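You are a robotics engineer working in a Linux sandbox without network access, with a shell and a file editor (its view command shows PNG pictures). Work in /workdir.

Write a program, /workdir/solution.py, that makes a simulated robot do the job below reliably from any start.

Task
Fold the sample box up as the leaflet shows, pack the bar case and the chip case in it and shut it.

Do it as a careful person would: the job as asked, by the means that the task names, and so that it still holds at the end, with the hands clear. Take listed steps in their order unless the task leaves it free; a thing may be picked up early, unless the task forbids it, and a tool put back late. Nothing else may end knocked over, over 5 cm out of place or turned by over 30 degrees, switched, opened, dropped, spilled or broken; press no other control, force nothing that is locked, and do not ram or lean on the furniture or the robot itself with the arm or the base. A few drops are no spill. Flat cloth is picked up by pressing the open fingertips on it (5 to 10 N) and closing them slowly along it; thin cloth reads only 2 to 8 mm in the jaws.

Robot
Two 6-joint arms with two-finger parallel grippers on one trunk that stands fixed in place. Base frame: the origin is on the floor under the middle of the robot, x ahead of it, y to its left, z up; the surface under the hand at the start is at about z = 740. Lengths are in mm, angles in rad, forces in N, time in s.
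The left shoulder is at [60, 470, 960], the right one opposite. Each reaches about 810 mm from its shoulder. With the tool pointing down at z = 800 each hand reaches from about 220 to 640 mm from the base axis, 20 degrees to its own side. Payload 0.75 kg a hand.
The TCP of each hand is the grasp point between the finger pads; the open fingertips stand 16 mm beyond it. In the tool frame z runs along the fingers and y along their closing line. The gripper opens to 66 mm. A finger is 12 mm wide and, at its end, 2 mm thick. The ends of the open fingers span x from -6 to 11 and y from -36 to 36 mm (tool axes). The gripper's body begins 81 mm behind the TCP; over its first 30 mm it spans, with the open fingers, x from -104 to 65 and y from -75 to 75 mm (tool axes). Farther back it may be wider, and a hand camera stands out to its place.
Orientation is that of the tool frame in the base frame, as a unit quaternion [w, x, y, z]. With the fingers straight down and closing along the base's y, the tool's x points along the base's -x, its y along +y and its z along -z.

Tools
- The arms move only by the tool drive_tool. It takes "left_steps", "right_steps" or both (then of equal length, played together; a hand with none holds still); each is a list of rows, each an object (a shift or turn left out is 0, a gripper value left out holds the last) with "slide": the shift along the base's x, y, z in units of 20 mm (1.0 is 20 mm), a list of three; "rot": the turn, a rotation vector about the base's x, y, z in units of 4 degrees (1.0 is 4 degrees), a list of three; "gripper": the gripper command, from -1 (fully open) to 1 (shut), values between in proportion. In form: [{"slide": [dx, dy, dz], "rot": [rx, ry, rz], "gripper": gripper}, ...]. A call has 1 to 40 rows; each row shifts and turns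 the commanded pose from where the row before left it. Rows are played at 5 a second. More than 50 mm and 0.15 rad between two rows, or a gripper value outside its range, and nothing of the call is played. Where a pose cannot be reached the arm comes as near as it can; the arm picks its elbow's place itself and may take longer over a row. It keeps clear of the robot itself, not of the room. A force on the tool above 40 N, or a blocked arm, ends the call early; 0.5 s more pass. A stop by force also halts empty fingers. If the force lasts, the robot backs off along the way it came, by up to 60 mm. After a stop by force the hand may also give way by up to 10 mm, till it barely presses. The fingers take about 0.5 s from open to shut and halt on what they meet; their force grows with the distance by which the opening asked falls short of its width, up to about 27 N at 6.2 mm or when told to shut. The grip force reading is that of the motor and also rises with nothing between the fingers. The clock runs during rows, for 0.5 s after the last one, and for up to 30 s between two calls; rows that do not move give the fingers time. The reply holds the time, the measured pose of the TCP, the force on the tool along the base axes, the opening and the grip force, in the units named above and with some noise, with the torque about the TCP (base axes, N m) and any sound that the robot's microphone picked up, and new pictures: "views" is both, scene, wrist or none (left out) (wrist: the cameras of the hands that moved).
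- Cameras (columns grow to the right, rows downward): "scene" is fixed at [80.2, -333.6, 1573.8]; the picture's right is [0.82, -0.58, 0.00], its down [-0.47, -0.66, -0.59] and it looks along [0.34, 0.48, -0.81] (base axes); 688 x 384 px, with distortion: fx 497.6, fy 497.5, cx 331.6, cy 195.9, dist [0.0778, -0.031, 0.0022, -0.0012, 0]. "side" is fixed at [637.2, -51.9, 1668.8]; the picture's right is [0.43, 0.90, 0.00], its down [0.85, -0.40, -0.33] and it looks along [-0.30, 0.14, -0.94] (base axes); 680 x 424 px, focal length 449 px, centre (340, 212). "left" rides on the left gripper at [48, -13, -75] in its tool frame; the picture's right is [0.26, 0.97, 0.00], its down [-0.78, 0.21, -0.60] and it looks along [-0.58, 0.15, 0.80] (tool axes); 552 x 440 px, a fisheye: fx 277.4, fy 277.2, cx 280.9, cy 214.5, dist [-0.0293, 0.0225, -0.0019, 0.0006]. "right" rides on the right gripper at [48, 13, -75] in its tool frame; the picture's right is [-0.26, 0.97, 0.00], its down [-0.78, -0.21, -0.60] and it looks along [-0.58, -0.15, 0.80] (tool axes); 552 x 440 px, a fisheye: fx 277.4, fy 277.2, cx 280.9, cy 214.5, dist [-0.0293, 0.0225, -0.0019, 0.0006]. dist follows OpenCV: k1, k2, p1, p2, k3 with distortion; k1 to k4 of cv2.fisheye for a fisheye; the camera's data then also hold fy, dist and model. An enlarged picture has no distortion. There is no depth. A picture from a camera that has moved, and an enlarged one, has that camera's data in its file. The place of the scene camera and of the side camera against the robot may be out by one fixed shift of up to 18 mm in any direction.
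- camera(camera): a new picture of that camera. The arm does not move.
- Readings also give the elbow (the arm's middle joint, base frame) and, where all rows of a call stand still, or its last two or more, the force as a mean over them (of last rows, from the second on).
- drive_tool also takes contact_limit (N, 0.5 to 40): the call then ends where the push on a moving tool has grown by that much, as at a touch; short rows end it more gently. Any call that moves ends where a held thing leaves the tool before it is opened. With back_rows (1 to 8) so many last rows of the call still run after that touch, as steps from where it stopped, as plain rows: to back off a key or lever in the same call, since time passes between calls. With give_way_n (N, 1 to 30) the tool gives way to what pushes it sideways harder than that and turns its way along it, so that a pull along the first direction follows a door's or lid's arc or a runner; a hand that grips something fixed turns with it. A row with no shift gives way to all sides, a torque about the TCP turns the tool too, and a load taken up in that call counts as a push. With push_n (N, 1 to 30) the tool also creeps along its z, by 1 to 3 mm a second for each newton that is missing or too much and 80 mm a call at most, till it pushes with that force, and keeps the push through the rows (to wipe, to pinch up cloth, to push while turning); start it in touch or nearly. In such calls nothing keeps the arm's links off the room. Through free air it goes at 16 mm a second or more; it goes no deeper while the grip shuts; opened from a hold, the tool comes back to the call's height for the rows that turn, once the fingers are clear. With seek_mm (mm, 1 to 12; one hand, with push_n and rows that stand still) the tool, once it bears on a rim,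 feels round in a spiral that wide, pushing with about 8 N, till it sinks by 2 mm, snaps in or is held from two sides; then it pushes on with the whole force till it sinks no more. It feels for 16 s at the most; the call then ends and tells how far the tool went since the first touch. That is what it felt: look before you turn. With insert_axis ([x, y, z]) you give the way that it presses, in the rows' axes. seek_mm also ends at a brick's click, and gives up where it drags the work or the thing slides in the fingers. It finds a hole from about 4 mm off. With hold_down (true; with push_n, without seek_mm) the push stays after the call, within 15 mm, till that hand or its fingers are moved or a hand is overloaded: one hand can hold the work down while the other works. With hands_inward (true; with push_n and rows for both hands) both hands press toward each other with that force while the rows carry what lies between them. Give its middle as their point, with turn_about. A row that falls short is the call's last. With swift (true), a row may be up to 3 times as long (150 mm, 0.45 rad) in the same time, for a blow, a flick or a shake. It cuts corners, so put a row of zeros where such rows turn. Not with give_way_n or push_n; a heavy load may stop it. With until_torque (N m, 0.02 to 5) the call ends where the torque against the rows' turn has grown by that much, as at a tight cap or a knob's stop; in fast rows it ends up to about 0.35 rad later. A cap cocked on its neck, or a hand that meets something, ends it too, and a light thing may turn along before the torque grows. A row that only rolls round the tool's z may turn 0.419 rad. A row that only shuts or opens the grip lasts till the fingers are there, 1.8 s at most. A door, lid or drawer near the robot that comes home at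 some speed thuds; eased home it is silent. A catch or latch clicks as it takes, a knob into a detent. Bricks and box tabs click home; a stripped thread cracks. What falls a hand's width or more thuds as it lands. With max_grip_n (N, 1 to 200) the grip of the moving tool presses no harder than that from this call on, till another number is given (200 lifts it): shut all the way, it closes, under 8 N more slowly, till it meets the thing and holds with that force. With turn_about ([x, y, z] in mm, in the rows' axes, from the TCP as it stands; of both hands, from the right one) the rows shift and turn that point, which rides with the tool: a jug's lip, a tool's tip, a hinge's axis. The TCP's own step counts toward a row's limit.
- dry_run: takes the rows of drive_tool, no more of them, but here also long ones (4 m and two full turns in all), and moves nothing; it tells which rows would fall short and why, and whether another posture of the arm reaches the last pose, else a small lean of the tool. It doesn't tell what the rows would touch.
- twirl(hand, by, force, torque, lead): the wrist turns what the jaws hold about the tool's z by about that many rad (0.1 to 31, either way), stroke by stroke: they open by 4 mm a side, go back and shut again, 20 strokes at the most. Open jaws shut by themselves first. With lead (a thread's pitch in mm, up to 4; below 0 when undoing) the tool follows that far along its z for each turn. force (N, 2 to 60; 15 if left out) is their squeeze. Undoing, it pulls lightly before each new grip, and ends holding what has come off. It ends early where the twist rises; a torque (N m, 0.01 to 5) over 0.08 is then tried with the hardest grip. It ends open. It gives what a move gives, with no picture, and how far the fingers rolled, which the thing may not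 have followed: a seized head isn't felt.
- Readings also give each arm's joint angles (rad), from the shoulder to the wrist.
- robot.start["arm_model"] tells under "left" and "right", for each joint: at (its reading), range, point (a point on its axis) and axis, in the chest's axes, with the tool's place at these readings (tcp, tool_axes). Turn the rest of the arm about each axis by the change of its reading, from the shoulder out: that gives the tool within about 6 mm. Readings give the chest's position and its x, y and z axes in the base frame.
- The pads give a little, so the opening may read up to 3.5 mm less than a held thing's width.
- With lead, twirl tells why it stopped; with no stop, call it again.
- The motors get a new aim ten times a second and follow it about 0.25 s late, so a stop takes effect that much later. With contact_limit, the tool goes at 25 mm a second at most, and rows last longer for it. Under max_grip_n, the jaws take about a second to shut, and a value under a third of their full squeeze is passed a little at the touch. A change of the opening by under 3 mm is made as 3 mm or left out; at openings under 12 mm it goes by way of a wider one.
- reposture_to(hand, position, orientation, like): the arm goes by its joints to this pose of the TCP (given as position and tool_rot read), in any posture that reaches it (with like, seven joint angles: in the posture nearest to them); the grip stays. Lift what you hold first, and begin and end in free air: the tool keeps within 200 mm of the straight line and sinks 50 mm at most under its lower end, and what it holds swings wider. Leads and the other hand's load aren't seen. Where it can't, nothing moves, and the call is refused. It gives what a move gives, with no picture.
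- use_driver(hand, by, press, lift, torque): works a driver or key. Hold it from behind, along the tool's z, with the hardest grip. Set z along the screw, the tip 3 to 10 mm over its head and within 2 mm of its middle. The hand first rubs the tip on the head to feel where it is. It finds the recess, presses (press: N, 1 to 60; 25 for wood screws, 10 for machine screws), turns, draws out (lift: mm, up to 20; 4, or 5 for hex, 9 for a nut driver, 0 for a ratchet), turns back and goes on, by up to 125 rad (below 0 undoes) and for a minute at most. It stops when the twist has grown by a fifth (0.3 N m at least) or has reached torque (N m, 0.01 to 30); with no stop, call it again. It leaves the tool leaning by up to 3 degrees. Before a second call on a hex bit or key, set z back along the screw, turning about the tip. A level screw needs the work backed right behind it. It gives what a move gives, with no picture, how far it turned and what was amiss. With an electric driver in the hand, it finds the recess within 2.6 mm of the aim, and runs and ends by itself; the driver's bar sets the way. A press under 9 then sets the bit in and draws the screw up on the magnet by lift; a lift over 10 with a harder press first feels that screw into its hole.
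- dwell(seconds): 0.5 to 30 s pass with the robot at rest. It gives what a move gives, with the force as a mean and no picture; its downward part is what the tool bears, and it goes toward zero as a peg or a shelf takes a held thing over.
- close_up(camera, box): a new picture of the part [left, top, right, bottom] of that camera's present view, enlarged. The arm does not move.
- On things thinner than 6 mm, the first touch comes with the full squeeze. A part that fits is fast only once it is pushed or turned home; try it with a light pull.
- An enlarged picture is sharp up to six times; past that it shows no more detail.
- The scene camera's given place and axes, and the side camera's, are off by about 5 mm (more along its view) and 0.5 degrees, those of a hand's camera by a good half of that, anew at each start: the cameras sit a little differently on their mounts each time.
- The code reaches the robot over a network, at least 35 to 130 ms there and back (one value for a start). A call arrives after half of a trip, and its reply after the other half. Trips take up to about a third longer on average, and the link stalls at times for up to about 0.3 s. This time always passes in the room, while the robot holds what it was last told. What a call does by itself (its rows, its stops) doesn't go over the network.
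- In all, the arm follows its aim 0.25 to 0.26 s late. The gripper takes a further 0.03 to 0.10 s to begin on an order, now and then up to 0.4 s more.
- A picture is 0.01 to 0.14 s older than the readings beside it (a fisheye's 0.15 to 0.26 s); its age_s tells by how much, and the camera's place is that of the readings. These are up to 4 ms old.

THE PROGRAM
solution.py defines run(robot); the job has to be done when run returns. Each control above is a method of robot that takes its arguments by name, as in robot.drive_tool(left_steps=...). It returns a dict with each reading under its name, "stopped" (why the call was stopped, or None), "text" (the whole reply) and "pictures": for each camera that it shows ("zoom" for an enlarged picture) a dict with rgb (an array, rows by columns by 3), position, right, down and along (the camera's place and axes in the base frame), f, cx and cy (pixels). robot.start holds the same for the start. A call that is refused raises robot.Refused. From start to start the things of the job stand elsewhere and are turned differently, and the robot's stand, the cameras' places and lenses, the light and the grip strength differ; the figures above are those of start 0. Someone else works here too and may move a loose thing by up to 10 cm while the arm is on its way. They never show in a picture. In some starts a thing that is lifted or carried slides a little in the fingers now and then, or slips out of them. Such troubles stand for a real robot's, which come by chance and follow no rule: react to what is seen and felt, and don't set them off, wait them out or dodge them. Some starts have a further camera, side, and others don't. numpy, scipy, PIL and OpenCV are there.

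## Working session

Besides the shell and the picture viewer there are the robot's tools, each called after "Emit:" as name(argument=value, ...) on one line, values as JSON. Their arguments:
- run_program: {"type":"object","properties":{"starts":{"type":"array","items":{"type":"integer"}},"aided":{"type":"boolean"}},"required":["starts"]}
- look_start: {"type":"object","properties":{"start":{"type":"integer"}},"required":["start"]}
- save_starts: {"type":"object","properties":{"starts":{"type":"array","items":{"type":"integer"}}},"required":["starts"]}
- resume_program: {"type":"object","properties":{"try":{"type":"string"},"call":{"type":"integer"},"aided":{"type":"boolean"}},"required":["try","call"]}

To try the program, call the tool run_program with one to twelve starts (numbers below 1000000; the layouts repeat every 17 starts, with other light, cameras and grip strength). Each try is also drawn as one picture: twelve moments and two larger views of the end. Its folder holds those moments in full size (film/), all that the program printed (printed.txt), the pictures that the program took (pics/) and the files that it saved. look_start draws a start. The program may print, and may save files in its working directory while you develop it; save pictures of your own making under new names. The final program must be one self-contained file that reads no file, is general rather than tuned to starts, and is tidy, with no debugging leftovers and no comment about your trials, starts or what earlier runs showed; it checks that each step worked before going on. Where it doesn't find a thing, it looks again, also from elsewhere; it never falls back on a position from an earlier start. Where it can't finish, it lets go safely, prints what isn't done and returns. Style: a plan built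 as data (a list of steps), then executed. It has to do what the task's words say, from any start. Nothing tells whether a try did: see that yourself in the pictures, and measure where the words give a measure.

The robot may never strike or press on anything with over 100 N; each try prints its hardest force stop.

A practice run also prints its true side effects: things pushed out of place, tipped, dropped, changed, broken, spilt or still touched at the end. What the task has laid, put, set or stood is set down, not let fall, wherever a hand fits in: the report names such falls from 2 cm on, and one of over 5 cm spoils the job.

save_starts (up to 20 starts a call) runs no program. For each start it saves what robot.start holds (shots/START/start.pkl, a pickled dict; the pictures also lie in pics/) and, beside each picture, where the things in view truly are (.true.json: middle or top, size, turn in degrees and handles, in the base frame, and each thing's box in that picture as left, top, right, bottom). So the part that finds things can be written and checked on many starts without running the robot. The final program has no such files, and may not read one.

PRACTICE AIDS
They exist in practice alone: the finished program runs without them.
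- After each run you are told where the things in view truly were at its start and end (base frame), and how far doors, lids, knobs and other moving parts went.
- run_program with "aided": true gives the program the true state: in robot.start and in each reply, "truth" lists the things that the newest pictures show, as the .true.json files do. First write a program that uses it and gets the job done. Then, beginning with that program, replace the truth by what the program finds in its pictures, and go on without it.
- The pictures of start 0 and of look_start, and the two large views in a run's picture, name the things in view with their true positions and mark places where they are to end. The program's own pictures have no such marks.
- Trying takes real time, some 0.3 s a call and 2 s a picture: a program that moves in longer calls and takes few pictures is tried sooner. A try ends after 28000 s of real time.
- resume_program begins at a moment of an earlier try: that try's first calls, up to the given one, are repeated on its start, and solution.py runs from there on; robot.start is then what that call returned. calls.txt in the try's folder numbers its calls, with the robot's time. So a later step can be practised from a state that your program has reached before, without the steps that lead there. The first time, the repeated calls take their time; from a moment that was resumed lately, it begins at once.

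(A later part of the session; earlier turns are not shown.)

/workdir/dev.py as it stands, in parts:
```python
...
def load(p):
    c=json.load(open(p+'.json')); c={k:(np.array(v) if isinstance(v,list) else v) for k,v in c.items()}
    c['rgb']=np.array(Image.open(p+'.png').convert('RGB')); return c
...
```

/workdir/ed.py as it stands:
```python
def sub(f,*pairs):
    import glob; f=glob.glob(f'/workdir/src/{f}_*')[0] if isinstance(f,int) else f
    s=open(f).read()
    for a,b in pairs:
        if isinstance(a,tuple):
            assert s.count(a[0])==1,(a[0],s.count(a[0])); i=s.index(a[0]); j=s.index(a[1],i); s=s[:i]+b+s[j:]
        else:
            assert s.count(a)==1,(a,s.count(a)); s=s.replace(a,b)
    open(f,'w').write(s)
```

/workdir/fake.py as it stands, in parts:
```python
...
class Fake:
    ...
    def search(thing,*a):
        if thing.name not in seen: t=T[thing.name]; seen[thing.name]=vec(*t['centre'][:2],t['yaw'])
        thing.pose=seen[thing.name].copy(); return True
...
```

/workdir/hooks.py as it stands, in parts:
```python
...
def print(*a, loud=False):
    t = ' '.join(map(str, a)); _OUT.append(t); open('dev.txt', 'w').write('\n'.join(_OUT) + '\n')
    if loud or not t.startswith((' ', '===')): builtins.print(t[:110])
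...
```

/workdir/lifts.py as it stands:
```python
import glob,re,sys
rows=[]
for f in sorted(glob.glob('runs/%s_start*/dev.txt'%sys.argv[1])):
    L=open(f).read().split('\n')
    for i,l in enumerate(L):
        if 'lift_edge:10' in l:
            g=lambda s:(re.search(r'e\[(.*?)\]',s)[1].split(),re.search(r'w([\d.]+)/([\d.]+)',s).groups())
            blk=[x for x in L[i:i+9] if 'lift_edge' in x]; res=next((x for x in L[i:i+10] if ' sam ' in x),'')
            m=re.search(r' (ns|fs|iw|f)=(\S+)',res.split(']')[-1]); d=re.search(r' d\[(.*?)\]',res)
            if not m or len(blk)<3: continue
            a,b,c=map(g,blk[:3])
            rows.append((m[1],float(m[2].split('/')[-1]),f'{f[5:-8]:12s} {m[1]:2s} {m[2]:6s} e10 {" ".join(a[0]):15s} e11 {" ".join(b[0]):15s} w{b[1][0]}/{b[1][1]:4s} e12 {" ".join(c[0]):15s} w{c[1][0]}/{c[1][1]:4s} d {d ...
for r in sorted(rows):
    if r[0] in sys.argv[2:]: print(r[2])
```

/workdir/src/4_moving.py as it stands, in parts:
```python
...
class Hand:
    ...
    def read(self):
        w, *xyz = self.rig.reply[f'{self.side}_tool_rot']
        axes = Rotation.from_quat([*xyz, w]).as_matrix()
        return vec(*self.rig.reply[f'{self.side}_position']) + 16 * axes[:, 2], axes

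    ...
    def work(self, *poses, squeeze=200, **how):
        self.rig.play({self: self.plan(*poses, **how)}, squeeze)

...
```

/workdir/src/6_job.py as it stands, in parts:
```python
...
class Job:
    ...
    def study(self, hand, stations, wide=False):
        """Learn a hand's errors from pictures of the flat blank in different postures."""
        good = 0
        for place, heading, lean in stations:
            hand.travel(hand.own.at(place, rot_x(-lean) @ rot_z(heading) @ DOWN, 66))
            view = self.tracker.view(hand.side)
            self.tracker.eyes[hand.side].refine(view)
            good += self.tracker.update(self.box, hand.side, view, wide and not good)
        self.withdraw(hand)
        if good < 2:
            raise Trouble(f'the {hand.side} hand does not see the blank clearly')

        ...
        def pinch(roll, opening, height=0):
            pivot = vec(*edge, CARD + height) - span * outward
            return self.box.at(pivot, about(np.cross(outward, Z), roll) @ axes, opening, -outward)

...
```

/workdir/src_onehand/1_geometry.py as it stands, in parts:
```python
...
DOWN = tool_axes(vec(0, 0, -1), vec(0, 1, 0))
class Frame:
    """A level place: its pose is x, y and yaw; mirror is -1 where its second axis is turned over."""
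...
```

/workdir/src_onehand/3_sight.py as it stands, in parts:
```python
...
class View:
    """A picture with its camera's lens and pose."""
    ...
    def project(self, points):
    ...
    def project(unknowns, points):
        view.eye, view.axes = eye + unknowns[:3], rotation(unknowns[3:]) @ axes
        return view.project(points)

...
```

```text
truly, parts that move: sample box left side turns from 90 (shut) to 0 (open) degrees: -0 at the start, -0 to 148 on the way, 89.8 at the end; sample box left front ear turns from 90 (shut) to 0 (open) degrees: -0 at the start, -27.1 to 153.1 on the way, 89.6 at the end; sample box left back ear turns from 90 (shut) to 0 (open) degrees: 0 at the start, -27.4 to 153.8 on the way, 89.9 at the end; sample box front wall turns from 90 (shut) to 0 (open) degrees: -0 at the start, -5.2 to 90.5 on the way, 89.5 at the end; sample box inner wall turns from 90 (shut) to 0 (open) degrees: -0 at the start, -0 to 104.1 on the way, 85 at the end; sample box wall top turns from 90 (shut) to 0 (open) degrees: -0 at the start, -0.8 to 97.1 on the way, 94.3 at the end; sample box back wall turns from 90 (shut) to 0 (open) degrees: -0 at the start, -0.6 to 90.5 on the way, 88 at the end; sample box left lid wing turns from 90 (shut) to 0 (open) degrees: 0 at the start, 0 to 160.2 on the way, 95 at the end
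set the bar case aside: the bar case is not as it was

start 79: the program ran to its end; ended at 946 s after 517 calls; force stops 0; side effects: none; picture: runs/077_start79/film.png
truly, at the start (base frame, mm): sample box middle [429.0, 132.0, 741.0], turned 14.0 degrees; bar case middle [560.0, -152.0, 748.0], turned 158.0 degrees; sample box inside top [429.0, 134.0, 743.0], turned 14.0 degrees; chip case middle [363.0, -133.0, 748.0], turned 108.0 degrees; sample box back wall middle [408.0, 216.0, 741.0], turned to -0.0 degrees (shut 90.0, open 0.0); sample box left back ear middle [311.0, 188.0, 741.0], turned to 0.0 degrees (shut 90.0, open 0.0); sample box left side middle [331.0, 108.0, 741.0], turned to -0.0 degrees (shut 90.0, open 0.0); sample box lid middle [389.0, 294.0, 741.0], turned to -0.0 degrees (shut 90.0, open 0.0); sample box left lid wing middle [304.0, 275.0, 741.0], turned to 0.0 degrees (shut 90.0, open 0.0); sample box front wall middle [450.0, 49.0, 741.0], turned to -0.0 degrees (shut 90.0, open 0.0); sample box right back ear middle [506.0, 237.0, 741.0], turned to 0.0 degrees (shut 90.0, open 0.0); sample box left front ear middle [352.0, 28.0, 741.0], turned to -0.0 degrees (shut 90.0, open 0.0); sample box right side middle [527.0, 157.0, 741.0], turned to -0.0 degrees (shut 90.0, open 0.0); sample box wall top middle [458.0, 18.0, 741.0], turned to -0.0 degrees (shut 90.0, open 0.0); sample box right lid wing middle [472.0, 317.0, 741.0], turned to 0.0 degrees (shut 90.0, open 0.0); sample box right front ear middle [547.0, 77.0, 741.0], turned to -0.0 degrees (shut 90.0, open 0.0)
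truly, at the end (base frame, mm): sample box middle [364.0, -11.0, 741.0], turned 4.0 degrees; bar case middle [464.0, -371.0, 748.0], turned -89.0 degrees; sample box inside top [363.0, -10.0, 743.0], turned 4.0 degrees; chip case middle [195.0, -396.0, 748.0], turned 90.0 degrees; sample box lid flap middle [351.0, 155.0, 878.0], turned to 54.1 degrees (shut 90.0, open 0.0); sample box left lid wing middle [290.0, 107.0, 832.0], turned to 95.7 degrees (shut 90.0, open 0.0); sample box lid middle [353.0, 124.0, 817.0], turned to 6.3 degrees (shut 90.0, open 0.0); sample box right lid wing middle [419.0, 116.0, 832.0], turned to 95.4 degrees (shut 90.0, open 0.0); sample box back wall middle [358.0, 67.0, 760.0], turned to 40.5 degrees (shut 90.0, open 0.0); sample box left back ear middle [318.0, 38.0, 771.0], turned to 90.8 degrees (shut 90.0, open 0.0); sample box right back ear middle [402.0, 44.0, 771.0], turned to 91.0 degrees (shut 90.0, open 0.0); sample box left side middle [292.0, -17.0, 771.0], turned to 89.8 degrees (shut 90.0, open 0.0); sample box right side middle [435.0, -6.0, 771.0], turned to 89.8 degrees (shut 90.0, open 0.0); sample box wall top middle [368.0, -65.0, 799.0], turned to 94.4 degrees (shut 90.0, open 0.0); sample box inner wall middle [367.0, -61.0, 770.0], turned to 84.8 degrees (shut 90.0, open 0.0); sample box front wall middle [368.0, -68.0, 771.0], turned to 89.5 degrees (shut 90.0, open 0.0)
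truly, parts that move: sample box back wall turns from 90 (shut) to 0 (open) degrees: -0 at the start, -1.1 to 90.4 on the way, 40.5 at the end; sample box left back ear turns from 90 (shut) to 0 (open) degrees: 0 at the start, -27.8 to 153.4 on the way, 90.8 at the end; sample box left side turns from 90 (shut) to 0 (open) degrees: -0 at the start, -0 to 148.6 on the way, 89.8 at the end; sample box lid turns from 90 (shut) to 0 (open) degrees: -0 at the start, -0.2 to 11.4 on the way, 6.3 at the end; sample box left lid wing turns from 90 (shut) to 0 (open) degrees: 0 at the start, 0 to 161.5 on the way, 95.7 at the end; sample box front wall turns from 90 (shut) to 0 (open) degrees: -0 at the start, -2.5 to 90.5 on the way, 89.5 at the end; sample box right back ear turns from 90 (shut) to 0 (open) degrees: 0 at the start, -17.2 to 153.8 on the way, 91 at the end; sample box left front ear turns from 90 (shut) to 0 (open) degrees: -0 at the start, -27.8 to 152.7 on the way, 89.6 at the end
pack the chip case: the chip case is not as it was
pack the chip case: a hand fell short
pack the chip case: a hand fell short
pack the chip case: a hand fell short
pack the chip case: a hand fell short
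Not done: pack the chip case
```

```bash
cd /workdir && ls runs | tail -13 && awk '/=== 18/{f=1} f' runs/077_start79/dev.txt | cut -c1-190 | head -60; grep -n "=== [0-3] " runs/077_start79/dev.txt
```

```text
076_start55
077_start68
077_start69
077_start70
077_start71
077_start72
077_start74
077_start75
077_start76
077_start77
077_start78
077_start79
077_start83
=== 18 fold in the flap | call 422 t 810
    [429]r pick:14 e[-3.8 -1.5 -1.7] F[1 1 4] w65.9/0.1
    [431]r pick:20 e[-1.6 -1.4 -0.9] F[2 1 4] w65.9/0.0
    [432]r pick:21 e[ 0.2 -0.6  2.2] F[ 2  0 -5] w65.9/0.0
    [433]r pick:21 e[-0.   0.3 -0.6] F[1 0 3] w65.9/0.1
  [434]r chi 0/60 mv[0. 0. 0.] d[95.2 30.2  0.3] BAD
pack the chip case: the chip case is not as it was
   ![454] right hand out of reach, approached as far as the arm can: row 18 (row 18: the arm would meet the robot's body; short by
pack the chip case: a hand fell short
    [456]r let_go:9 e[14.  18.5 26.4] F[-5 -4 -3] w45.9/0.0
    [457]r let_go:11 e[12.9 18.2 24.1] F[ 3 -1 -5] w45.9/0.0
    [459]r let_go:13 e[10.2 16.3 18.2] F[ 2  0 -5] w45.9/0.0
    [460]r withdraw:5 e[16.7 20.  17.8] F[-6 -4 -3] w65.9/0.0
    [470]r withdraw:5 e[ 6.5 13.   0.1] F[ 0  0 -4] w65.9/0.0
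   ![475] right hand out of reach, approached as far as the arm can: row 19 (row 19: the arm would meet the robot's body; short by
pack the chip case: a hand fell short
    [477]r let_go:9 e[ 7.  18.1 32.4] F[-5  1 -2] w45.9/0.0
    [478]r let_go:11 e[ 6.6 17.6 29.5] F[ 2  1 -5] w45.9/0.1
    [480]r let_go:13 e[ 5.3 16.3 22.9] F[ 2  1 -5] w45.9/0.0
    [481]r withdraw:5 e[10.9 17.4 21.9] F[-6 -5 -2] w65.9/0.0
    [491]r withdraw:5 e[ 2.6 15.8  8.1] F[7 5 2] w65.9/0.0
   ![496] right hand out of reach, approached as far as the arm can: row 19 (row 19: the arm would meet the robot's body; short by
pack the chip case: a hand fell short
    [498]r let_go:9 e[ 4.4 16.8 28.1] F[-6  1 -3] w45.9/0.0
    [499]r let_go:11 e[ 6.  16.1 26.8] F[ 0  0 -5] w45.9/0.0
    [501]r let_go:13 e[ 3.6 14.8 22. ] F[ 1 -1 -5] w45.9/0.0
    [502]r withdraw:5 e[ 9.4 16.5 20.5] F[-6 -4 -3] w65.9/0.1
    [512]r withdraw:5 e[ 2.2 15.6  5.1] F[7 4 2] w65.9/0.1
   ![517] right hand out of reach, approached as far as the arm can: row 19 (row 19: the arm would meet the robot's body; short by
pack the chip case: a hand fell short
Not done: pack the chip case
1:=== 0 find the blank | call 25 t 35
15:=== 1 set the bar case aside | call 42 t 60
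29:=== 2 set the chip case aside | call 59 t 80
33:=== 3 bring the blank between the hands | call 99 t 154
```

```bash
cd /workdir && for s in 83 76 71; do echo "--- $s"; grep -n -B7 -A6 "STOP" runs/077_start$s/dev.txt | cut -c1-170; done
```

```text
--- 83
119-  [313]l sam 42/0 mv[ 0.  -1.3 -0.9] d[-0.9  1.  -0.1] iw=9/10
120-    [314]l raise_front_wall:12 e[ 0.2  0.1 -2. ] F[ 9  5 -4] w60.0/0.2
121-    [315]l raise_front_wall:13 e[1.2 0.9 2.1] F[2 1 3] w52.1/0.0
122-    [316]l raise_front_wall:14 e[ 3.2 -4.2  1.3] F[-8 -9  2] w52.2/1.0
123-    [318]l raise_front_wall:16 e[ 3.9 -1.2 -1.6] F[ 9  5 -3] w60.0/0.0
124-  [319]l sam 104/0 mv[-0.  -1.9  0.3] d[0.1 0.1 0.3] fw=49/49
125-=== 12 raise the front wall | call 320 t 602
126:   STOP[324] stopped in row 16 (left hand): the held thing left the tool; the commanded pose is now the measured 
127-    [328]l drive_in_tabs:3 e[ 2.9 -0.8  4.7] F[4 4 1] w14.6/30.4
128-    [329]l drive_in_tabs:4 e[ 3.  -0.6  4.9] F[-10 -15   3] w8.7/30.8
129-    [330]l drive_in_tabs:9 e[ 3.3 -0.6  6.7] F[ 5  4 17] w8.7/16.0
130-    [331]l drive_in_tabs:10 e[ 3.1 -0.5  3.8] F[-5 -7  2] w8.7/16.0
131-    [332]l drive_in_tabs:11 e[1.9 0.7 3.8] F[ 0 -2  2] w28.7/0.0
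132-    [333]l drive_in_tabs:12 e[2.2 3.3 2.5] F[-1 -1 -4] w28.7/0.0
--
134-=== 13 roll in the inner wall | call 336 t 631
135-   ![351] heard: click, click
136-    [351]l press:7 e[-1.1 -1.5 -0.5] F[ 6  5 18] w55.7/0.0
137-=== 14 seat the tabs | call 354 t 660
138-    [364]l press:7 e[-1.1 -3.   1.9] F[ 6  6 24] w55.7/0.3
139-    [370]r lift_edge:11 e[-2.2  0.9 -0.1] F[ 1  1 20] w61.4/0.0
140-    [371]r lift_edge:12 e[-1.8  1.4 -0.1] F[-9 12 15] w56.6/10.9
141:   STOP[372] stopped in row 7 (right hand): the force on the tool passed its limit at 40 N (the readings are from
142-    [372]r lift_edge:13 e[0. 0. 0.] F[ 0  1 12] w63.1/0.0
143-raise the back wall: stopped in row 7 (right hand): the force on the tool passed its limit at 40 N (the readings are from after the stop)
144-  [381]l sam 98/0 mv[ 3.   3.  -0.4] d[-0.5 -3.4 -0.4] bw=1/-0 lid=-1/-0 f=0/9
145-  [382]r sam 183/0 mv[-0.4  4.1  0.5] d[-0.9  0.8  0.1] bw=-0/-0 lid=1/-0 f=9/9
146-    [390]l press:7 e[-0.7 -1.8  0.8] F[ 0  0 12] w12.0/0.1
147-    [391]l slide:8 e[ 1.6 -6.4  0.4] F[ -8 -14  14] w12.0/0.1
--- 76
142-=== 13 roll in the inner wall | call 354 t 650
143-    [369]r press:7 e[-0.8 -2.5  1.3] F[ 3  0 20] w55.7/0.0
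144-=== 14 seat the tabs | call 372 t 680
145-  [374]l sam 186/0 mv[-0.5  0.1 -0.3] d[ 4.7 -0.4 -0.3] wt=85/81
146-    [382]r press:7 e[-0.9 -1.1  1.5] F[ 4  5 16] w55.5/0.2
147-    [387]l lift_edge:11 e[-1.4  1.2 -0.1] F[ 3 -1 20] w61.6/0.2
148-    [388]l lift_edge:12 e[-1.3  1.4  0. ] F[-4  9 13] w57.0/10.4
149:   STOP[389] stopped in row 9 (left hand): the force on the tool passed its limit at 40 N (the readings are from 
150-    [389]l lift_edge:13 e[0. 0. 0.] F[0 0 2] w52.6/3.1
151-raise the back wall: stopped in row 9 (left hand): the force on the tool passed its limit at 40 N (the readings are from after the stop)
152-  [398]l sam 186/0 mv[ 0.2 -1.6 -0.3] d[ 4.2  0.  -0.3] bw=-0/0 lid=1/-0 f=13/13
153-  [399]r sam 108/0 mv[ 0.7 -0.9  0.3] d[ 5.  -0.9  0. ] bw=-1/0 lid=0/-0 f=13/13
154-    [408]r press:7 e[-1.6 -0.9  1.4] F[ 7  9 22] w55.5/0.0
155-  [420]l sam 187/0 mv[-0.2 -0.2  0. ] d[ 5.2 -0.2  0.2] bw=43/45
--- 71
25-    [53]r put:5 e[-0.2  3.2 -4.3] F[ 6 -3 -7] w50.8/32.8
26-    [54]r put:6 e[ 0.6 -2.   2.1] F[-5  4  3] w50.8/33.2
27-    [55]r put:7 e[ 2.4 -1.7  4.3] F[-7  3 10] w50.8/33.0
28-    [56]r put:13 e[-0.8 -0.2 -0.9] F[ 1 -4  6] w60.8/0.1
29-    [57]r put:14 e[ 1.6 -1.2  1.7] F[ 1  0 -5] w60.8/0.0
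30-=== 2 set the chip case aside | call 59 t 74
31-    [70]l press:7 e[ 0.4 -0.2  1.7] F[-3  0 19] w11.8/0.1
32:   STOP[71] stopped in row 3 (left hand): the force on the tool passed its limit at 45 N (the readings are from 
33-    [71]l slide:8 e[0. 0. 0.] F[0 0 3] w12.0/0.1
34-bring the blank between the hands: stopped in row 3 (left hand): the force on the tool passed its limit at 45 N (the readings are from after the stop)
35-    [86]l press:7 e[1.6 1.5 1.4] F[-2  4 20] w11.8/0.0
36-    [87]l slide:8 e[4.3 3.8 2.2] F[ 4 13 15] w11.8/0.0
37-    [99]r press:7 e[-2.2 -1.7 -0.1] F[ 2  1 16] w11.8/0.0
38-    [100]r slide:8 e[-0.8 -9.5 -0. ] F[-12  -8  14] w11.8/0.0
--
131-  [360]r sam 41/0 mv[0.5 1.6 0.8] d[ 5.4 -0.1  0.2] iw=12/10
132-    [361]r raise_front_wall:12 e[-0.5  2.2 -2.5] F[10  6 -4] w59.5/0.1
133-    [362]r raise_front_wall:13 e[-0.8  0.3  2.2] F[3 1 4] w51.5/0.1
134-    [363]r raise_front_wall:14 e[ 4.3 -3.8  1.4] F[-7 -9  1] w51.8/0.6
135-    [365]r raise_front_wall:16 e[ 2.5  1.6 -2.8] F[ 8  6 -3] w59.5/0.0
136-  [366]r sam 105/0 mv[ 0.4  2.4 -0.1] d[5.8 1.3 0.1] fw=49/50
137-=== 12 raise the front wall | call 367 t 657
138:   STOP[371] stopped in row 16 (right hand): the held thing left the tool; the commanded pose is now the measured
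139-    [375]r drive_in_tabs:3 e[ 1.4 -2.6  5.5] F[ 9 11 -1] w15.0/32.1
140-    [376]r drive_in_tabs:4 e[ 0.7 -1.7  8.4] F[ -7 -11   2] w8.5/28.1
141-   ![377] heard: click, click
142-    [377]r drive_in_tabs:9 e[ 0.4 -1.1  7.6] F[ 9 12 15] w8.5/16.4
143-    [378]r drive_in_tabs:10 e[ 0.3 -0.8  6.4] F[-5 -6 -3] w8.5/17.7
144-    [379]r drive_in_tabs:11 e[ 0.5 -0.7  6.2] F[3 3 0] w28.5/0.0
```

```bash
cd /workdir && sed -i "s/lift_edge:10/lift_edge:11/" lifts.py && python3 - <<'EOF'
import glob,re
for f in sorted(glob.glob('runs/077_start*/dev.txt')):
    L=open(f).read().split('\n'); out=[]
    for i,l in enumerate(L):
        if 'lift_edge:11' in l:
            blk=[x for x in L[i:i+5] if 'lift_edge:1' in x][:3]
            res=next((x for x in L[i:i+10] if ' sam ' in x),''); m=re.search(r' (ns|fs|iw|f)=(\S+)',res.split(']')[-1])
            out.append((m and m[1]+'='+m[2] or '?')+':'+','.join(re.search(r'F\[(.*?)\]',x)[1].split()[2] for x in blk))
    print(f[14:16],' '.join(out))
EOF
grep -h "slide:8" runs/077_start*/dev.txt | sed 's/.*\]\([lr]\) slide:8/\1/' | awk '{printf "%s | ", $0} NR%3==0{print ""}' | sed 's/  */ /g; s/ w[0-9.]*\/[0-9.]*//g' | head -14; sed -n '/^class Arm/,/^class /p' src/1_geometry.py
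```

```text
68 ns=12/12:20,14,15 fs=11/12:18,9,11 iw=10/10:14,8,15 f=15/15:16,16,22
69 ns=12/12:18,12,16 fs=12/12:16,9,10 iw=9/9:14,9,14 f=15/15:25,9,18
70 ns=12/12:21,12,16 fs=12/13:16,8,13 iw=9/10:17,11,12 f=15/15:21,9,16
71 ns=13/13:16,15,17 fs=13/13:18,8,11 iw=12/10:17,11,15 f=16/15:24,10,20
72 ns=13/12:20,13,16 fs=12/12:20,10,10 iw=9/10:20,11,15 f=15/15:18,10,17
74 ns=12/12:16,11,16 fs=12/12:18,11,14 iw=9/10:15,10,16 f=15/15:17,11,17
75 ns=12/13:20,12,15 fs=12/13:16,11,8 iw=8/10:15,9,12 f=14/14:16,12,8
76 ns=12/12:20,11,17 fs=12/13:19,10,10 iw=10/11:17,13,14 f=13/13:20,13,2
77 ns=13/13:18,13,16 fs=11/10:17,10,12 iw=9/10:18,12,15 f=15/15:17,13,15
78 ns=13/12:16,13,14 fs=12/12:16,7,13 iw=9/9:20,10,13 f=10/10:18,14,10
79 ns=12/12:18,12,15 fs=12/12:20,8,11 iw=9/9:16,11,12 f=14/14:16,14,18
83 ns=13/13:19,12,17 fs=13/13:16,8,12 iw=9/10:13,10,13 f=0/9:20,15,12
l e[ 9.1 10.4 0.7] F[-3 12 12] | r e[ 4.8 -3.3 0.8] F[ 8 12 2] | r e[-13.3 4.8 0.6] F[-14 -10 15] | 
r e[ 8.1 -4.4 0.7] F[12 11 4] | r e[ 4.7 -7.8 1. ] F[ -6 -17 17] | r e[-11.2 5.8 0.4] F[-12 -5 10] | 
r e[-12.7 8. 0.6] F[-13 -8 14] | r e[-12.8 6.4 0.6] F[-8 -2 12] | r e[ 4.5 -5. 0.5] F[11 10 4] | 
l e[ 4.6 10. 1.3] F[-7 16 16] | r e[ 3.5 -2.6 0.7] F[10 11 3] | r e[ 8.7 -3.4 1.1] F[10 10 4] | 
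l e[0. 0. 0.] F[0 0 3] | l e[4.3 3.8 2.2] F[ 4 13 15] | r e[-0.8 -9.5 -0. ] F[-12 -8 14] | 
r e[-9.5 2.8 0.1] F[-12 -8 11] | r e[-11.2 4.2 0.4] F[-12 -7 12] | r e[ 7. -5.8 0.6] F[10 9 5] | 
r e[ 0.5 -6. 0.4] F[ -8 -14 15] | l e[12.6 -1.8 1.8] F[ 8 15 15] | r e[-13.1 5. 0.9] F[-15 -9 18] | 
r e[-11.9 5.4 0.2] F[-13 -8 13] | r e[-11. 4.3 0.7] F[-10 -6 9] | r e[ 7.9 -5.4 0.7] F[12 10 6] | 
l e[2.8 5. 0.9] F[ 0 16 15] | r e[-13.4 4.2 0.2] F[-14 -12 17] | r e[ 5.1 -1.9 0.7] F[12 10 4] | 
l e[12.5 5.9 1.3] F[ 2 16 15] | r e[-11.4 2.6 0.7] F[-14 -10 14] | r e[ 5.6 -5.7 0.7] F[12 11 4] | 
l e[1.4 7.1 1.5] F[-12 13 14] | r e[-12.2 1.8 0.6] F[-12 -9 12] | r e[-12.2 6.6 0.1] F[ 0 11 12] | 
r e[-11.4 5. 0.5] F[-1 7 8] | r e[ 6.9 -5.6 1. ] F[10 9 4] | r e[-6.8 7.5 1. ] F[-9 0 6] | 
r e[-11.7 2.8 -0.1] F[-13 -8 11] | r e[-13.5 1.9 0.5] F[-13 -10 12] | r e[ 5.9 -5.3 1. ] F[11 9 3] | 
l e[ 8.2 12.9 0.8] F[-1 9 13] | l e[ 8. 13.1 1.1] F[10 1 12] | r e[ 5. -1. 1.2] F[ 2 13 3] | 
class Arm:
    """Kinematics from the six moving joints to the middle between the fingertips."""
    JOINTS = [0, 1, 3, 4, 5, 6]

    def __init__(self, model, chest):
        self.zero = np.array(model['at'])[self.JOINTS]
        self.limits = np.array(model['range'])[self.JOINTS]
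        self.points = np.array(model['point'])[self.JOINTS] + chest
        self.axes = unit(np.array(model['axis'])[self.JOINTS])
        self.tool = Rotation.from_matrix(np.array(model['tool_axes']).T).as_matrix()
        self.tips = np.array(model['tcp']) + chest + 16 * self.tool[:, 2]

    def forward(self, joints):
        """The tips' place, the tool's axes and the Jacobian (shift above, turn below)."""
        turn, shift, points, axes = np.eye(3), np.zeros(3), [], []
        for point, axis, angle in zip(self.points, self.axes, np.degrees(joints - self.zero)):
            points.append(turn @ point + shift)
            axes.append(turn @ axis)
            turn = turn @ about(axis, angle)
            shift = points[-1] - turn @ point
        tips, axes = turn @ self.tips + shift, np.array(axes)
        return tips, turn @ self.tool, np.vstack([np.cross(axes, tips - points).T, axes.T])

    def inverse(self, tips, axes, joints):
        """The joints near the given ones that reach a pose."""
        joints = np.array(joints, float)
        for _ in range(40):
            place, turn, jacobian = self.forward(joints)
            error = np.r_[tips - place, 200 * rotvec(axes @ turn.T)]
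            if np.abs(error).max() < 0.01:
                break
            jacobian[3:] *= 200
            step = np.linalg.solve(jacobian.T @ jacobian + 4 * np.eye(6), jacobian.T @ error)
            joints += step * min(1, 0.3 / np.abs(step).max())
        return joints

    def solve(self, tips, axes):
        """The joints that reach a pose in the working posture, elbow up."""
        joints = vec(0.8, 0.6, 1.5, 0, 1, 0)
        _, turn, jacobian = self.forward(joints)
        roll = np.arctan2(axes[:, 0] @ turn[:, 1], axes[:, 0] @ turn[:, 0])
        joints[5] = roll * np.sign(jacobian[3:, 5] @ turn[:, 2])
        joints = self.inverse(tips, axes, joints)
        joints[5] = (joints[5] + np.pi) % (2 * np.pi) - np.pi
        return joints

    def ease(self, tips, axes):
        """Above zero where a pose is clear of full stretch, a straight wrist and the joints' stops."""
        joints = self.solve(tips, axes)
        stretch = norm(tips - 216 * axes[:, 2] - self.points[1])
        room = min((joints - self.limits[:, 0]).min(), (self.limits[:, 1] - joints).min())
        return min((590 - stretch) / 100, joints[4] - 0.3, 2 * room)
```

View /workdir/runs/077_start79/film.png

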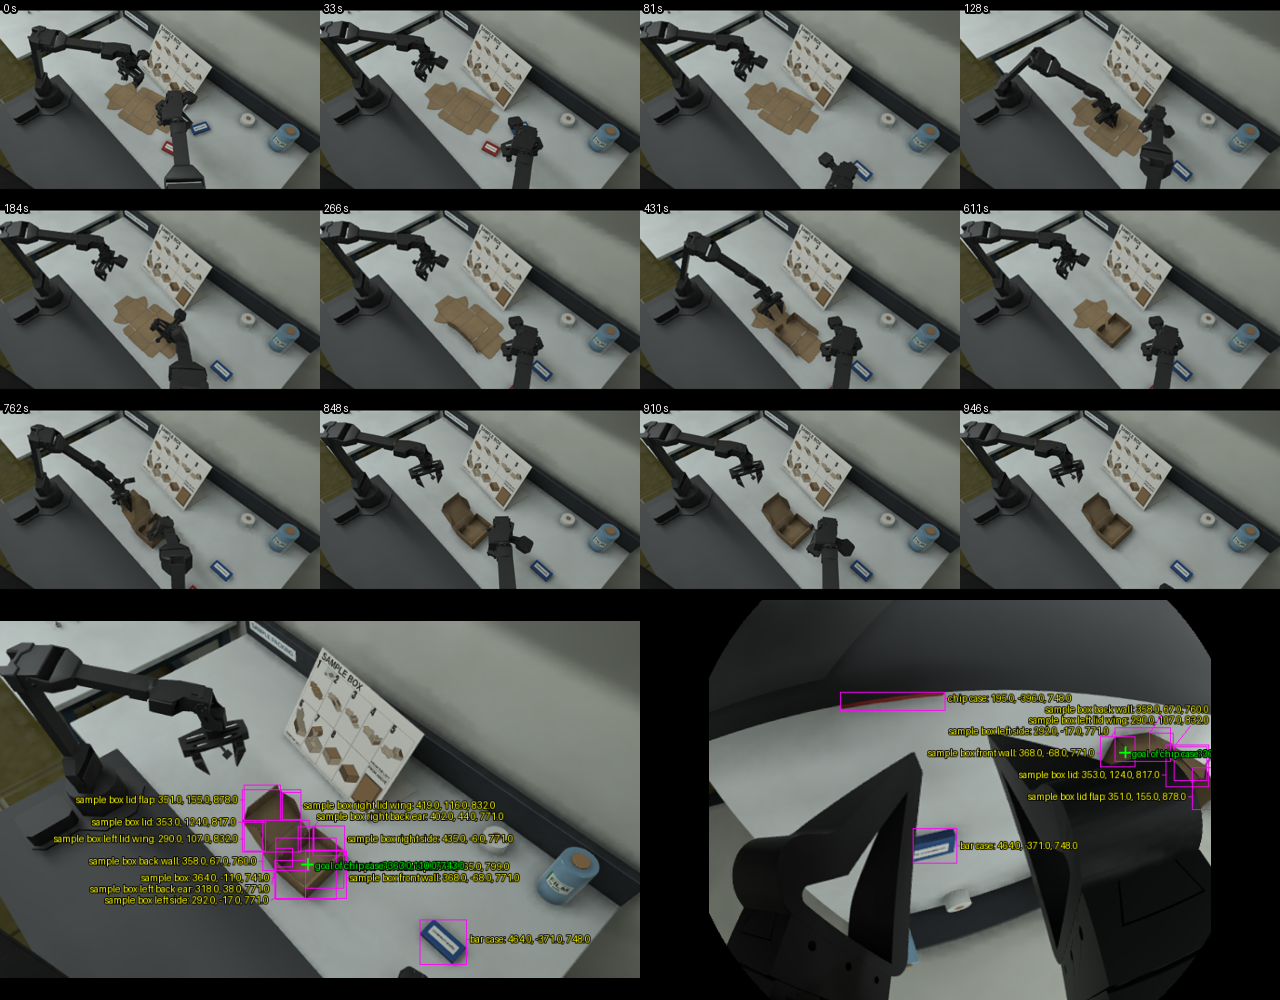

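```bash
cd /workdir && ls shots | sort -n | tr '\n' ' '; sed -n '/^class View/,/^def /p' src/3_sight.py | head -50; python3 - <<'EOF'
import pickle,glob,numpy as np,cv2
src=''.join(open(f).read() for f in sorted(glob.glob('src/[1-3]_*.py'))); exec(src)
tiles=[]
for s in range(17):
    st=pickle.load(open(f'shots/{s}/start.pkl','rb')); sh=st['pictures']['scene']; v=View(sh,np.ones(3))
    xs=np.arange(760,140,-2.5); ys=np.arange(-100,-700,-2.5); X,Y=np.meshgrid(xs,ys,indexing='ij')
    P=np.stack([X,Y,np.full_like(X,740)],-1).reshape(-1,3)
    px=v.project(P); px=np.asarray(px[0] if isinstance(px,tuple) else px).reshape(*X.shape,2).astype(np.float32)
    im=cv2.remap(np.ascontiguousarray(sh['rgb']),px[...,0],px[...,1],cv2.INTER_LINEAR)
    for x in range(200,760,100):
        r=int((760-x)/2.5); cv2.line(im,(0,r),(6,r),(255,255,0)); cv2.putText(im,str(x),(8,r+4),0,.35,(255,255,0))
    for x,y in ((355,-370),(510,-370)):
        cv2.circle(im,(int((-100-y)/2.5),int((760-x)/2.5)),20,(255,0,0))
    cv2.putText(im,str(s),(205,240),0,.5,(0,255,0)); tiles.append(im)
tiles.append(tiles[0]*0)
cv2.imwrite('a.png',np.vstack([np.hstack(tiles[i:i+6]) for i in (0,6,12)])[...,::-1])
EOF
```

```text
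0 1 2 3 4 5 6 7 8 9 10 11 12 13 14 15 16 class View:
    """A picture with its camera's lens and pose."""

    def __init__(self, shot, white):
        self.shot, self.white = shot, white
        self.eye = np.array(shot['position'], float)
        self.axes = np.column_stack([shot['right'], shot['down'], shot['along']])
        self.colour = cv2.GaussianBlur(shot['rgb'].astype(np.float32), (0, 0), 0.7) / white.astype(np.float32)
        self.light = self.colour.mean(-1) + 4
        self.lit = np.percentile(self.light, 92)

    def project(self, points):
        shot = self.shot
        x, y, z = np.moveaxis((points - self.eye) @ self.axes, -1, 0)
        if shot.get('model') == 'fisheye':
            radius = np.maximum(np.hypot(x, y), 1e-9)
            angle = np.minimum(np.arctan2(radius, z), 1.6)
            scale = angle * np.polyval([*shot['dist'][::-1], 1], angle ** 2) / radius
            x, y = x * scale, y * scale
        else:
            x, y = x / np.maximum(z, 1e-3), y / np.maximum(z, 1e-3)
            if shot.get('model'):
                k1, k2, p1, p2, k3 = shot['dist']
                square = np.minimum(x * x + y * y, 1.2)
                scale = np.polyval([k3, k2, k1, 1], square)
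                x, y = (x * scale + 2 * p1 * x * y + p2 * (square + 2 * x * x),
                        y * scale + 2 * p2 * x * y + p1 * (square + 2 * y * y))
        pixels = np.stack([shot['cx'] + shot['f'] * x, shot['cy'] + shot.get('fy', shot['f']) * y], -1)
        return np.clip(pixels, -9999, 9999)

    def shows(self, pixels):
        return ((pixels > 3) & (pixels < vec(*self.light.shape[::-1]) - 4)).all(-1)

    def evidence(self, paint):
        """1 on and inside what has the paint, -1 on bare ground, 0 on what is dark or of another colour."""
        smooth = cv2.GaussianBlur(self.colour, (0, 0), 1.0)
        light, hue = smooth.mean(-1) + 4, cv2.cvtColor(smooth, cv2.COLOR_RGB2HSV)[..., 0]
        own = (smooth @ paint.tint > paint.share * light) & (cos(hue - paint.hue) > cos(paint.spread))
        ground = (np.ptp(smooth, axis=-1) < 0.2 * light) & (light > 0.42 * self.lit)
        own = np.uint8(own & (light > 0.1 * self.lit))
        if paint.labelled:
            for rim in cv2.findContours(own, cv2.RETR_EXTERNAL, cv2.CHAIN_APPROX_SIMPLE)[0]:
                cv2.fillConvexPoly(own, cv2.convexHull(rim), 1)
        return np.where(own, 1, -1 * ground).astype(np.float32)


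def locate(thing, views, yaws, reach, cell=4.0):
```

View /workdir/a.png

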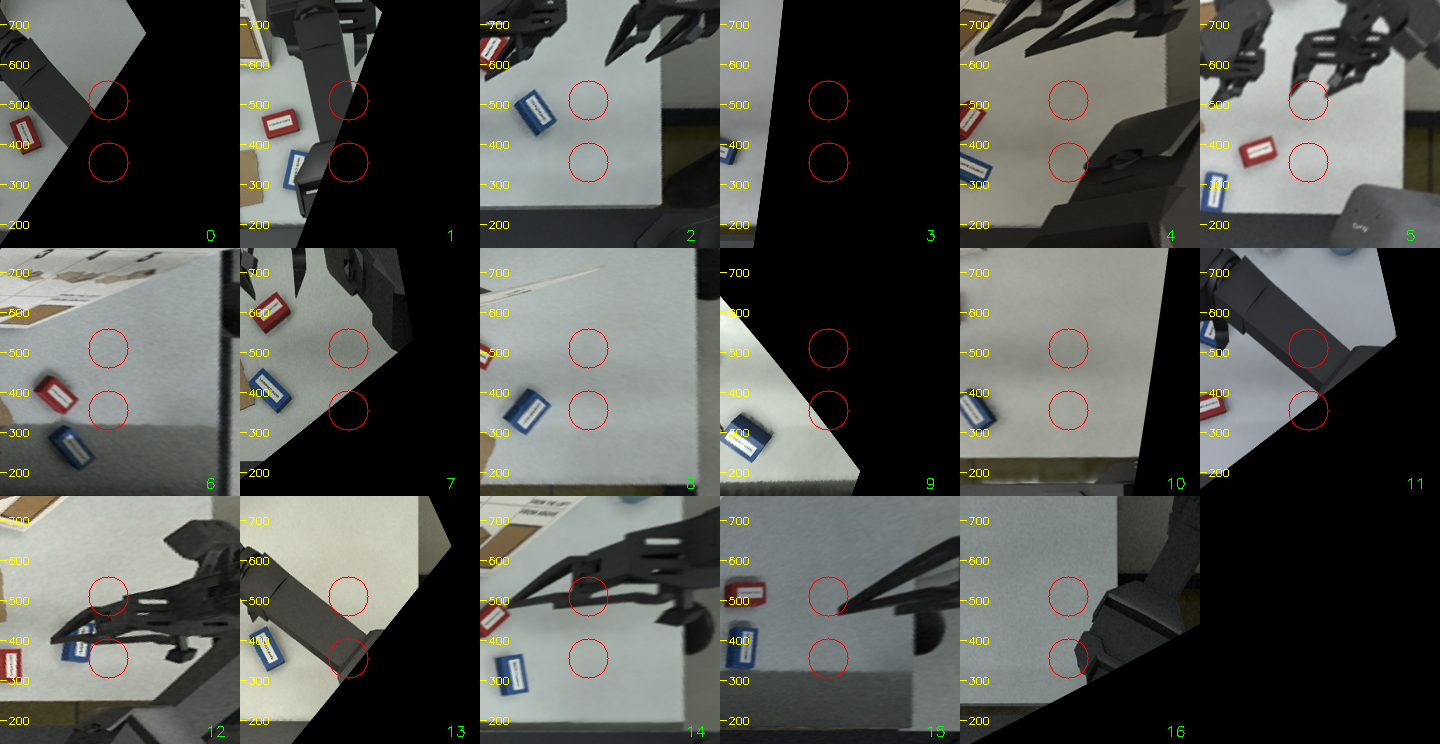

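```bash
cd /workdir && python3 - <<'EOF'
import pickle,glob,numpy as np,cv2
src=''.join(open(f).read() for f in sorted(glob.glob('src/[1-3]_*.py'))); exec(src)
tiles=[]
for cam in ('side','right'):
  for s in (0,1,3,9,11,13):
    st=pickle.load(open(f'shots/{s}/start.pkl','rb')); sh=st['pictures'].get(cam,st['pictures']['left']); v=View(sh,np.ones(3))
    xs=np.arange(760,140,-2.5); ys=np.arange(-100,-700,-2.5); X,Y=np.meshgrid(xs,ys,indexing='ij')
    P=np.stack([X,Y,np.full_like(X,740)],-1).reshape(-1,3)
    px=v.project(P).reshape(*X.shape,2).astype(np.float32)
    im=cv2.remap(np.ascontiguousarray(sh['rgb']),px[...,0],px[...,1],cv2.INTER_LINEAR)
    for x in range(200,760,100):
        r=int((760-x)/2.5); cv2.line(im,(0,r),(6,r),(255,255,0)); cv2.putText(im,str(x),(8,r+4),0,.35,(255,255,0))
    for x,y in ((350,-370),(505,-370)):
        cv2.circle(im,(int((-100-y)/2.5),int((760-x)/2.5)),20,(255,0,0))
    cv2.putText(im,str(s),(205,240),0,.5,(0,255,0)); tiles.append(im)
cv2.imwrite('a.png',np.vstack([np.hstack(tiles[i:i+6]) for i in (0,6)])[...,::-1])
print([s for s in range(17) if 'side' not in pickle.load(open(f'shots/{s}/start.pkl','rb'))['pictures']])
EOF
for d in runs/077_*; do ls $d/pics | grep -c side; done | tr '\n' ' '
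```

```text
[]
6 6 6 6 10 6 8 6 6 8 22 6 
```

View /workdir/a.png

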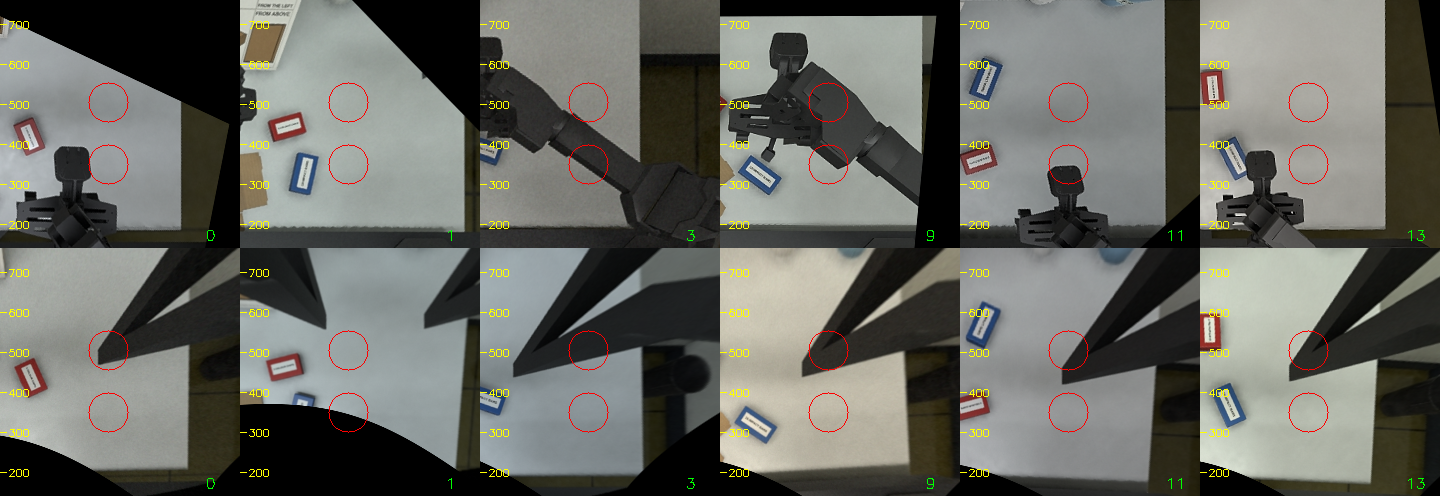

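```bash
cd /workdir && cat > /tmp/e.py <<'EOF'
from ed import sub
sub(6,("Frame((285, -370, 90)), Frame((455, -370, 90))","Frame((350, -370, 90)), Frame((505, -370, 90))"),
("def lift_edge(self, hand, crease, edge, outward, axes, span):","def lift_edge(self, hand, crease, edge, outward, axes, span, force=14):"),
("min(66, span + 4), -14 * Z - 4 * outward","min(66, span + 4), -force * Z - 4 * outward"),
("hand.work(pinch(tilt, wide), push=-14 * Z,","hand.work(pinch(tilt, wide), push=-force * Z,"),
("(0, 267.5), V, DOWN, 58)","(0, 267.5), V, DOWN, 58, force=10)"))
EOF
PYTHONPATH=. python3 /tmp/e.py; for s in 76 72 74; do echo "-- $s"; awk '/=== 20/{f=1} f' runs/077_start$s/dev.txt | cut -c1-150; done; echo; awk '/=== 18/{f=1} /=== 19/{f=0} f' runs/077_start72/dev.txt | cut -c1-150; ls runs/077_start76; grep -h "lid turns" runs/077_start76/* 2>/dev/null | head -2
```

```text
-- 76
=== 20 pack the bar case | call 525 t 977
    [533]r press:7 e[ 0.8 -1.  -1.4] F[-2  1 19] w55.9/0.1
  [535]l sam 216/0 mv[1.4 0.1 0.1] d[ 5.5  0.2 -0.3] bw=41/43
    [546]l both e[ 0.2  0.  -4.6] F[-3 11  9]
    [546]r both e[-0.6 -0.3  0.7] F[ 2 -1 -2]
  [557]l sam 110/0 mv[ 2.5 -5.3 -0. ] d[ 5.   1.9 -0.3] bw=88/88 lid=93/90
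  [558]l sam 110/0 mv[ 0.1 -0.9 -0. ] d[ 5.1  1.  -0.3] lid=92/90
=== 21 shut the box | call 560 t 1064
-- 72
=== 20 pack the bar case | call 555 t 998
  [561]r sam 118/0 mv[-0.2  0.6 -0.5] d[ 2.3 -1.7 -0.6] fw=87/90 nw=97/95
    [566]r press:7 e[ 0.9 -2.3 -0.6] F[ 3  4 16] w56.0/0.1
  [568]l sam 211/0 mv[ 1.5 -0.4  0.3] d[ 3.8 -2.1 -0.4] bw=40/41
    [579]l both e[-0.6  0.4 -3.3] F[-2  8  8]
    [579]r both e[-2.7  2.1  1.3] F[ 3  1 -2]
  [590]l sam 110/0 mv[ 1.4 -5.7  0.3] d[ 4.3 -0.8 -0. ] bw=88/88 lid=92/93 fbe=97/90 nbe=94/90
  [591]l sam 111/0 mv[ 0.1 -1.2 -0. ] d[ 4.4 -1.9 -0.1] lid=91/93
=== 21 shut the box | call 593 t 1084
-- 74
=== 20 pack the bar case | call 464 t 843
    [473]r press:7 e[ 0.1 -1.5 -1.5] F[ 3  3 16] w56.1/0.2
  [475]l sam 233/0 mv[ 1.2 -1.5  0.3] d[ 6.1 -3.3 -0.2] bw=40/41
    [486]l both e[-1.   3.3 -7.1] F[-4 12  8]
    [486]r both e[ 0.6 -2.5 -1.9] F[ 5 -3 -1]
  [497]l sam 114/0 mv[-0.1 -2.  -0.4] d[ 6.  -2.3 -0.5] bw=88/88 lid=92/96 f=88/84 nbe=93/90
  [498]l sam 114/0 mv[ 0.1 -0.2 -0.1] d[ 6.1 -2.6 -0.6] lid=92/96
=== 21 shut the box | call 500 t 926

=== 18 fold in the flap | call 488 t 911
    [495]r pick:14 e[-1.5 -3.8 -2.1] F[-8 -1  2] w65.7/0.1
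    [497]r pick:20 e[-1.9  1.3  0.6] F[-1  0  2] w65.7/0.1
    [498]r pick:21 e[-2.2 -0.3 -0.4] F[-3 -2  3] w65.7/0.0
    [499]r pick:21 e[1.8 0.5 1.8] F[-3  0 -3] w65.7/0.2
    [500]r pick:21 e[2.1 0.6 2. ] F[ 2  1 -2] w65.7/0.1
    [502]r pick:23 e[ 0.7  1.1 -1.2] F[1 1 3] w65.7/0.1
    [503]r pick:24 e[-0.7  0.8 -1.7] F[ 8  2 -5] w51.0/27.2
   STOP[504] stopped in row 6 (right hand): the held thing left the tool; the commanded pose is now the measured 
    [504]r put:3 e[0. 0. 0.] F[-2 -1 -1] w0.0/16.6
pack the chip case: stopped in row 6 (right hand): the held thing left the tool
    [518]r pick:14 e[-5.  -0.1 -1. ] F[-8 -1  1] w65.7/0.0
    [520]r pick:20 e[-0.2 -3.2  1.8] F[3 0 3] w65.7/0.1
    [521]r pick:21 e[ 0.3  0.9 -1.5] F[-6 -1  3] w65.7/0.1
    [522]r pick:21 e[-0.7  0.8 -1.5] F[ 9  2 -4] w65.7/0.1
    [523]r pick:21 e[ 0.1  0.  -0.2] F[-1 -1 -6] w65.7/0.2
    [525]r pick:23 e[-0.4  0.6 -0.5] F[2 0 4] w65.7/0.1
    [526]r pick:24 e[ 0.4  1.9 -0.7] F[-4 -2  2] w51.0/27.1
    [527]r put:3 e[ 1.8  1.1 -2.3] F[-1  0 -6] w51.0/27.3
    [528]r put:5 e[ 2.6 -1.   1.1] F[ -8 -12   0] w51.0/26.9
    [529]r put:6 e[-1.6 -0.1 -0.2] F[2 2 3] w51.0/27.0
    [530]r put:7 e[ 0.3 -0.7  0.1] F[-1 -2  5] w51.0/27.3
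    [531]r put:13 e[0.1 0.5 0.4] F[ 3  4 -3] w60.8/0.0
    [532]r put:14 e[ 0.8  2.4 -4. ] F[-1 -1 -5] w60.8/0.0
calls.txt
dev.txt
film
film.png
log.pkl
pics
printed.txt
solution.py
state.pkl
```

```bash
cd /workdir && python3 - <<'EOF'
import cv2,glob,numpy as np
T=[]
for s in (76,74):
    fs=sorted(glob.glob(f'runs/077_start{s}/pics/*_left.png'))[-1:]+sorted(glob.glob(f'runs/077_start{s}/film/*'))[-1:]
    print(fs)
    T.append(np.hstack([cv2.resize(i,(int(i.shape[1]*400/i.shape[0]),400)) for i in map(cv2.imread,fs)]))
w=max(t.shape[1] for t in T)
cv2.imwrite('a.png',np.vstack([np.pad(t,((0,0),(0,w-t.shape[1]),(0,0))) for t in T]))
EOF
```

```text
['runs/077_start76/pics/614_left.png', 'runs/077_start76/film/11_1064s.png']
['runs/077_start74/pics/550_left.png', 'runs/077_start74/film/11_926s.png']
```

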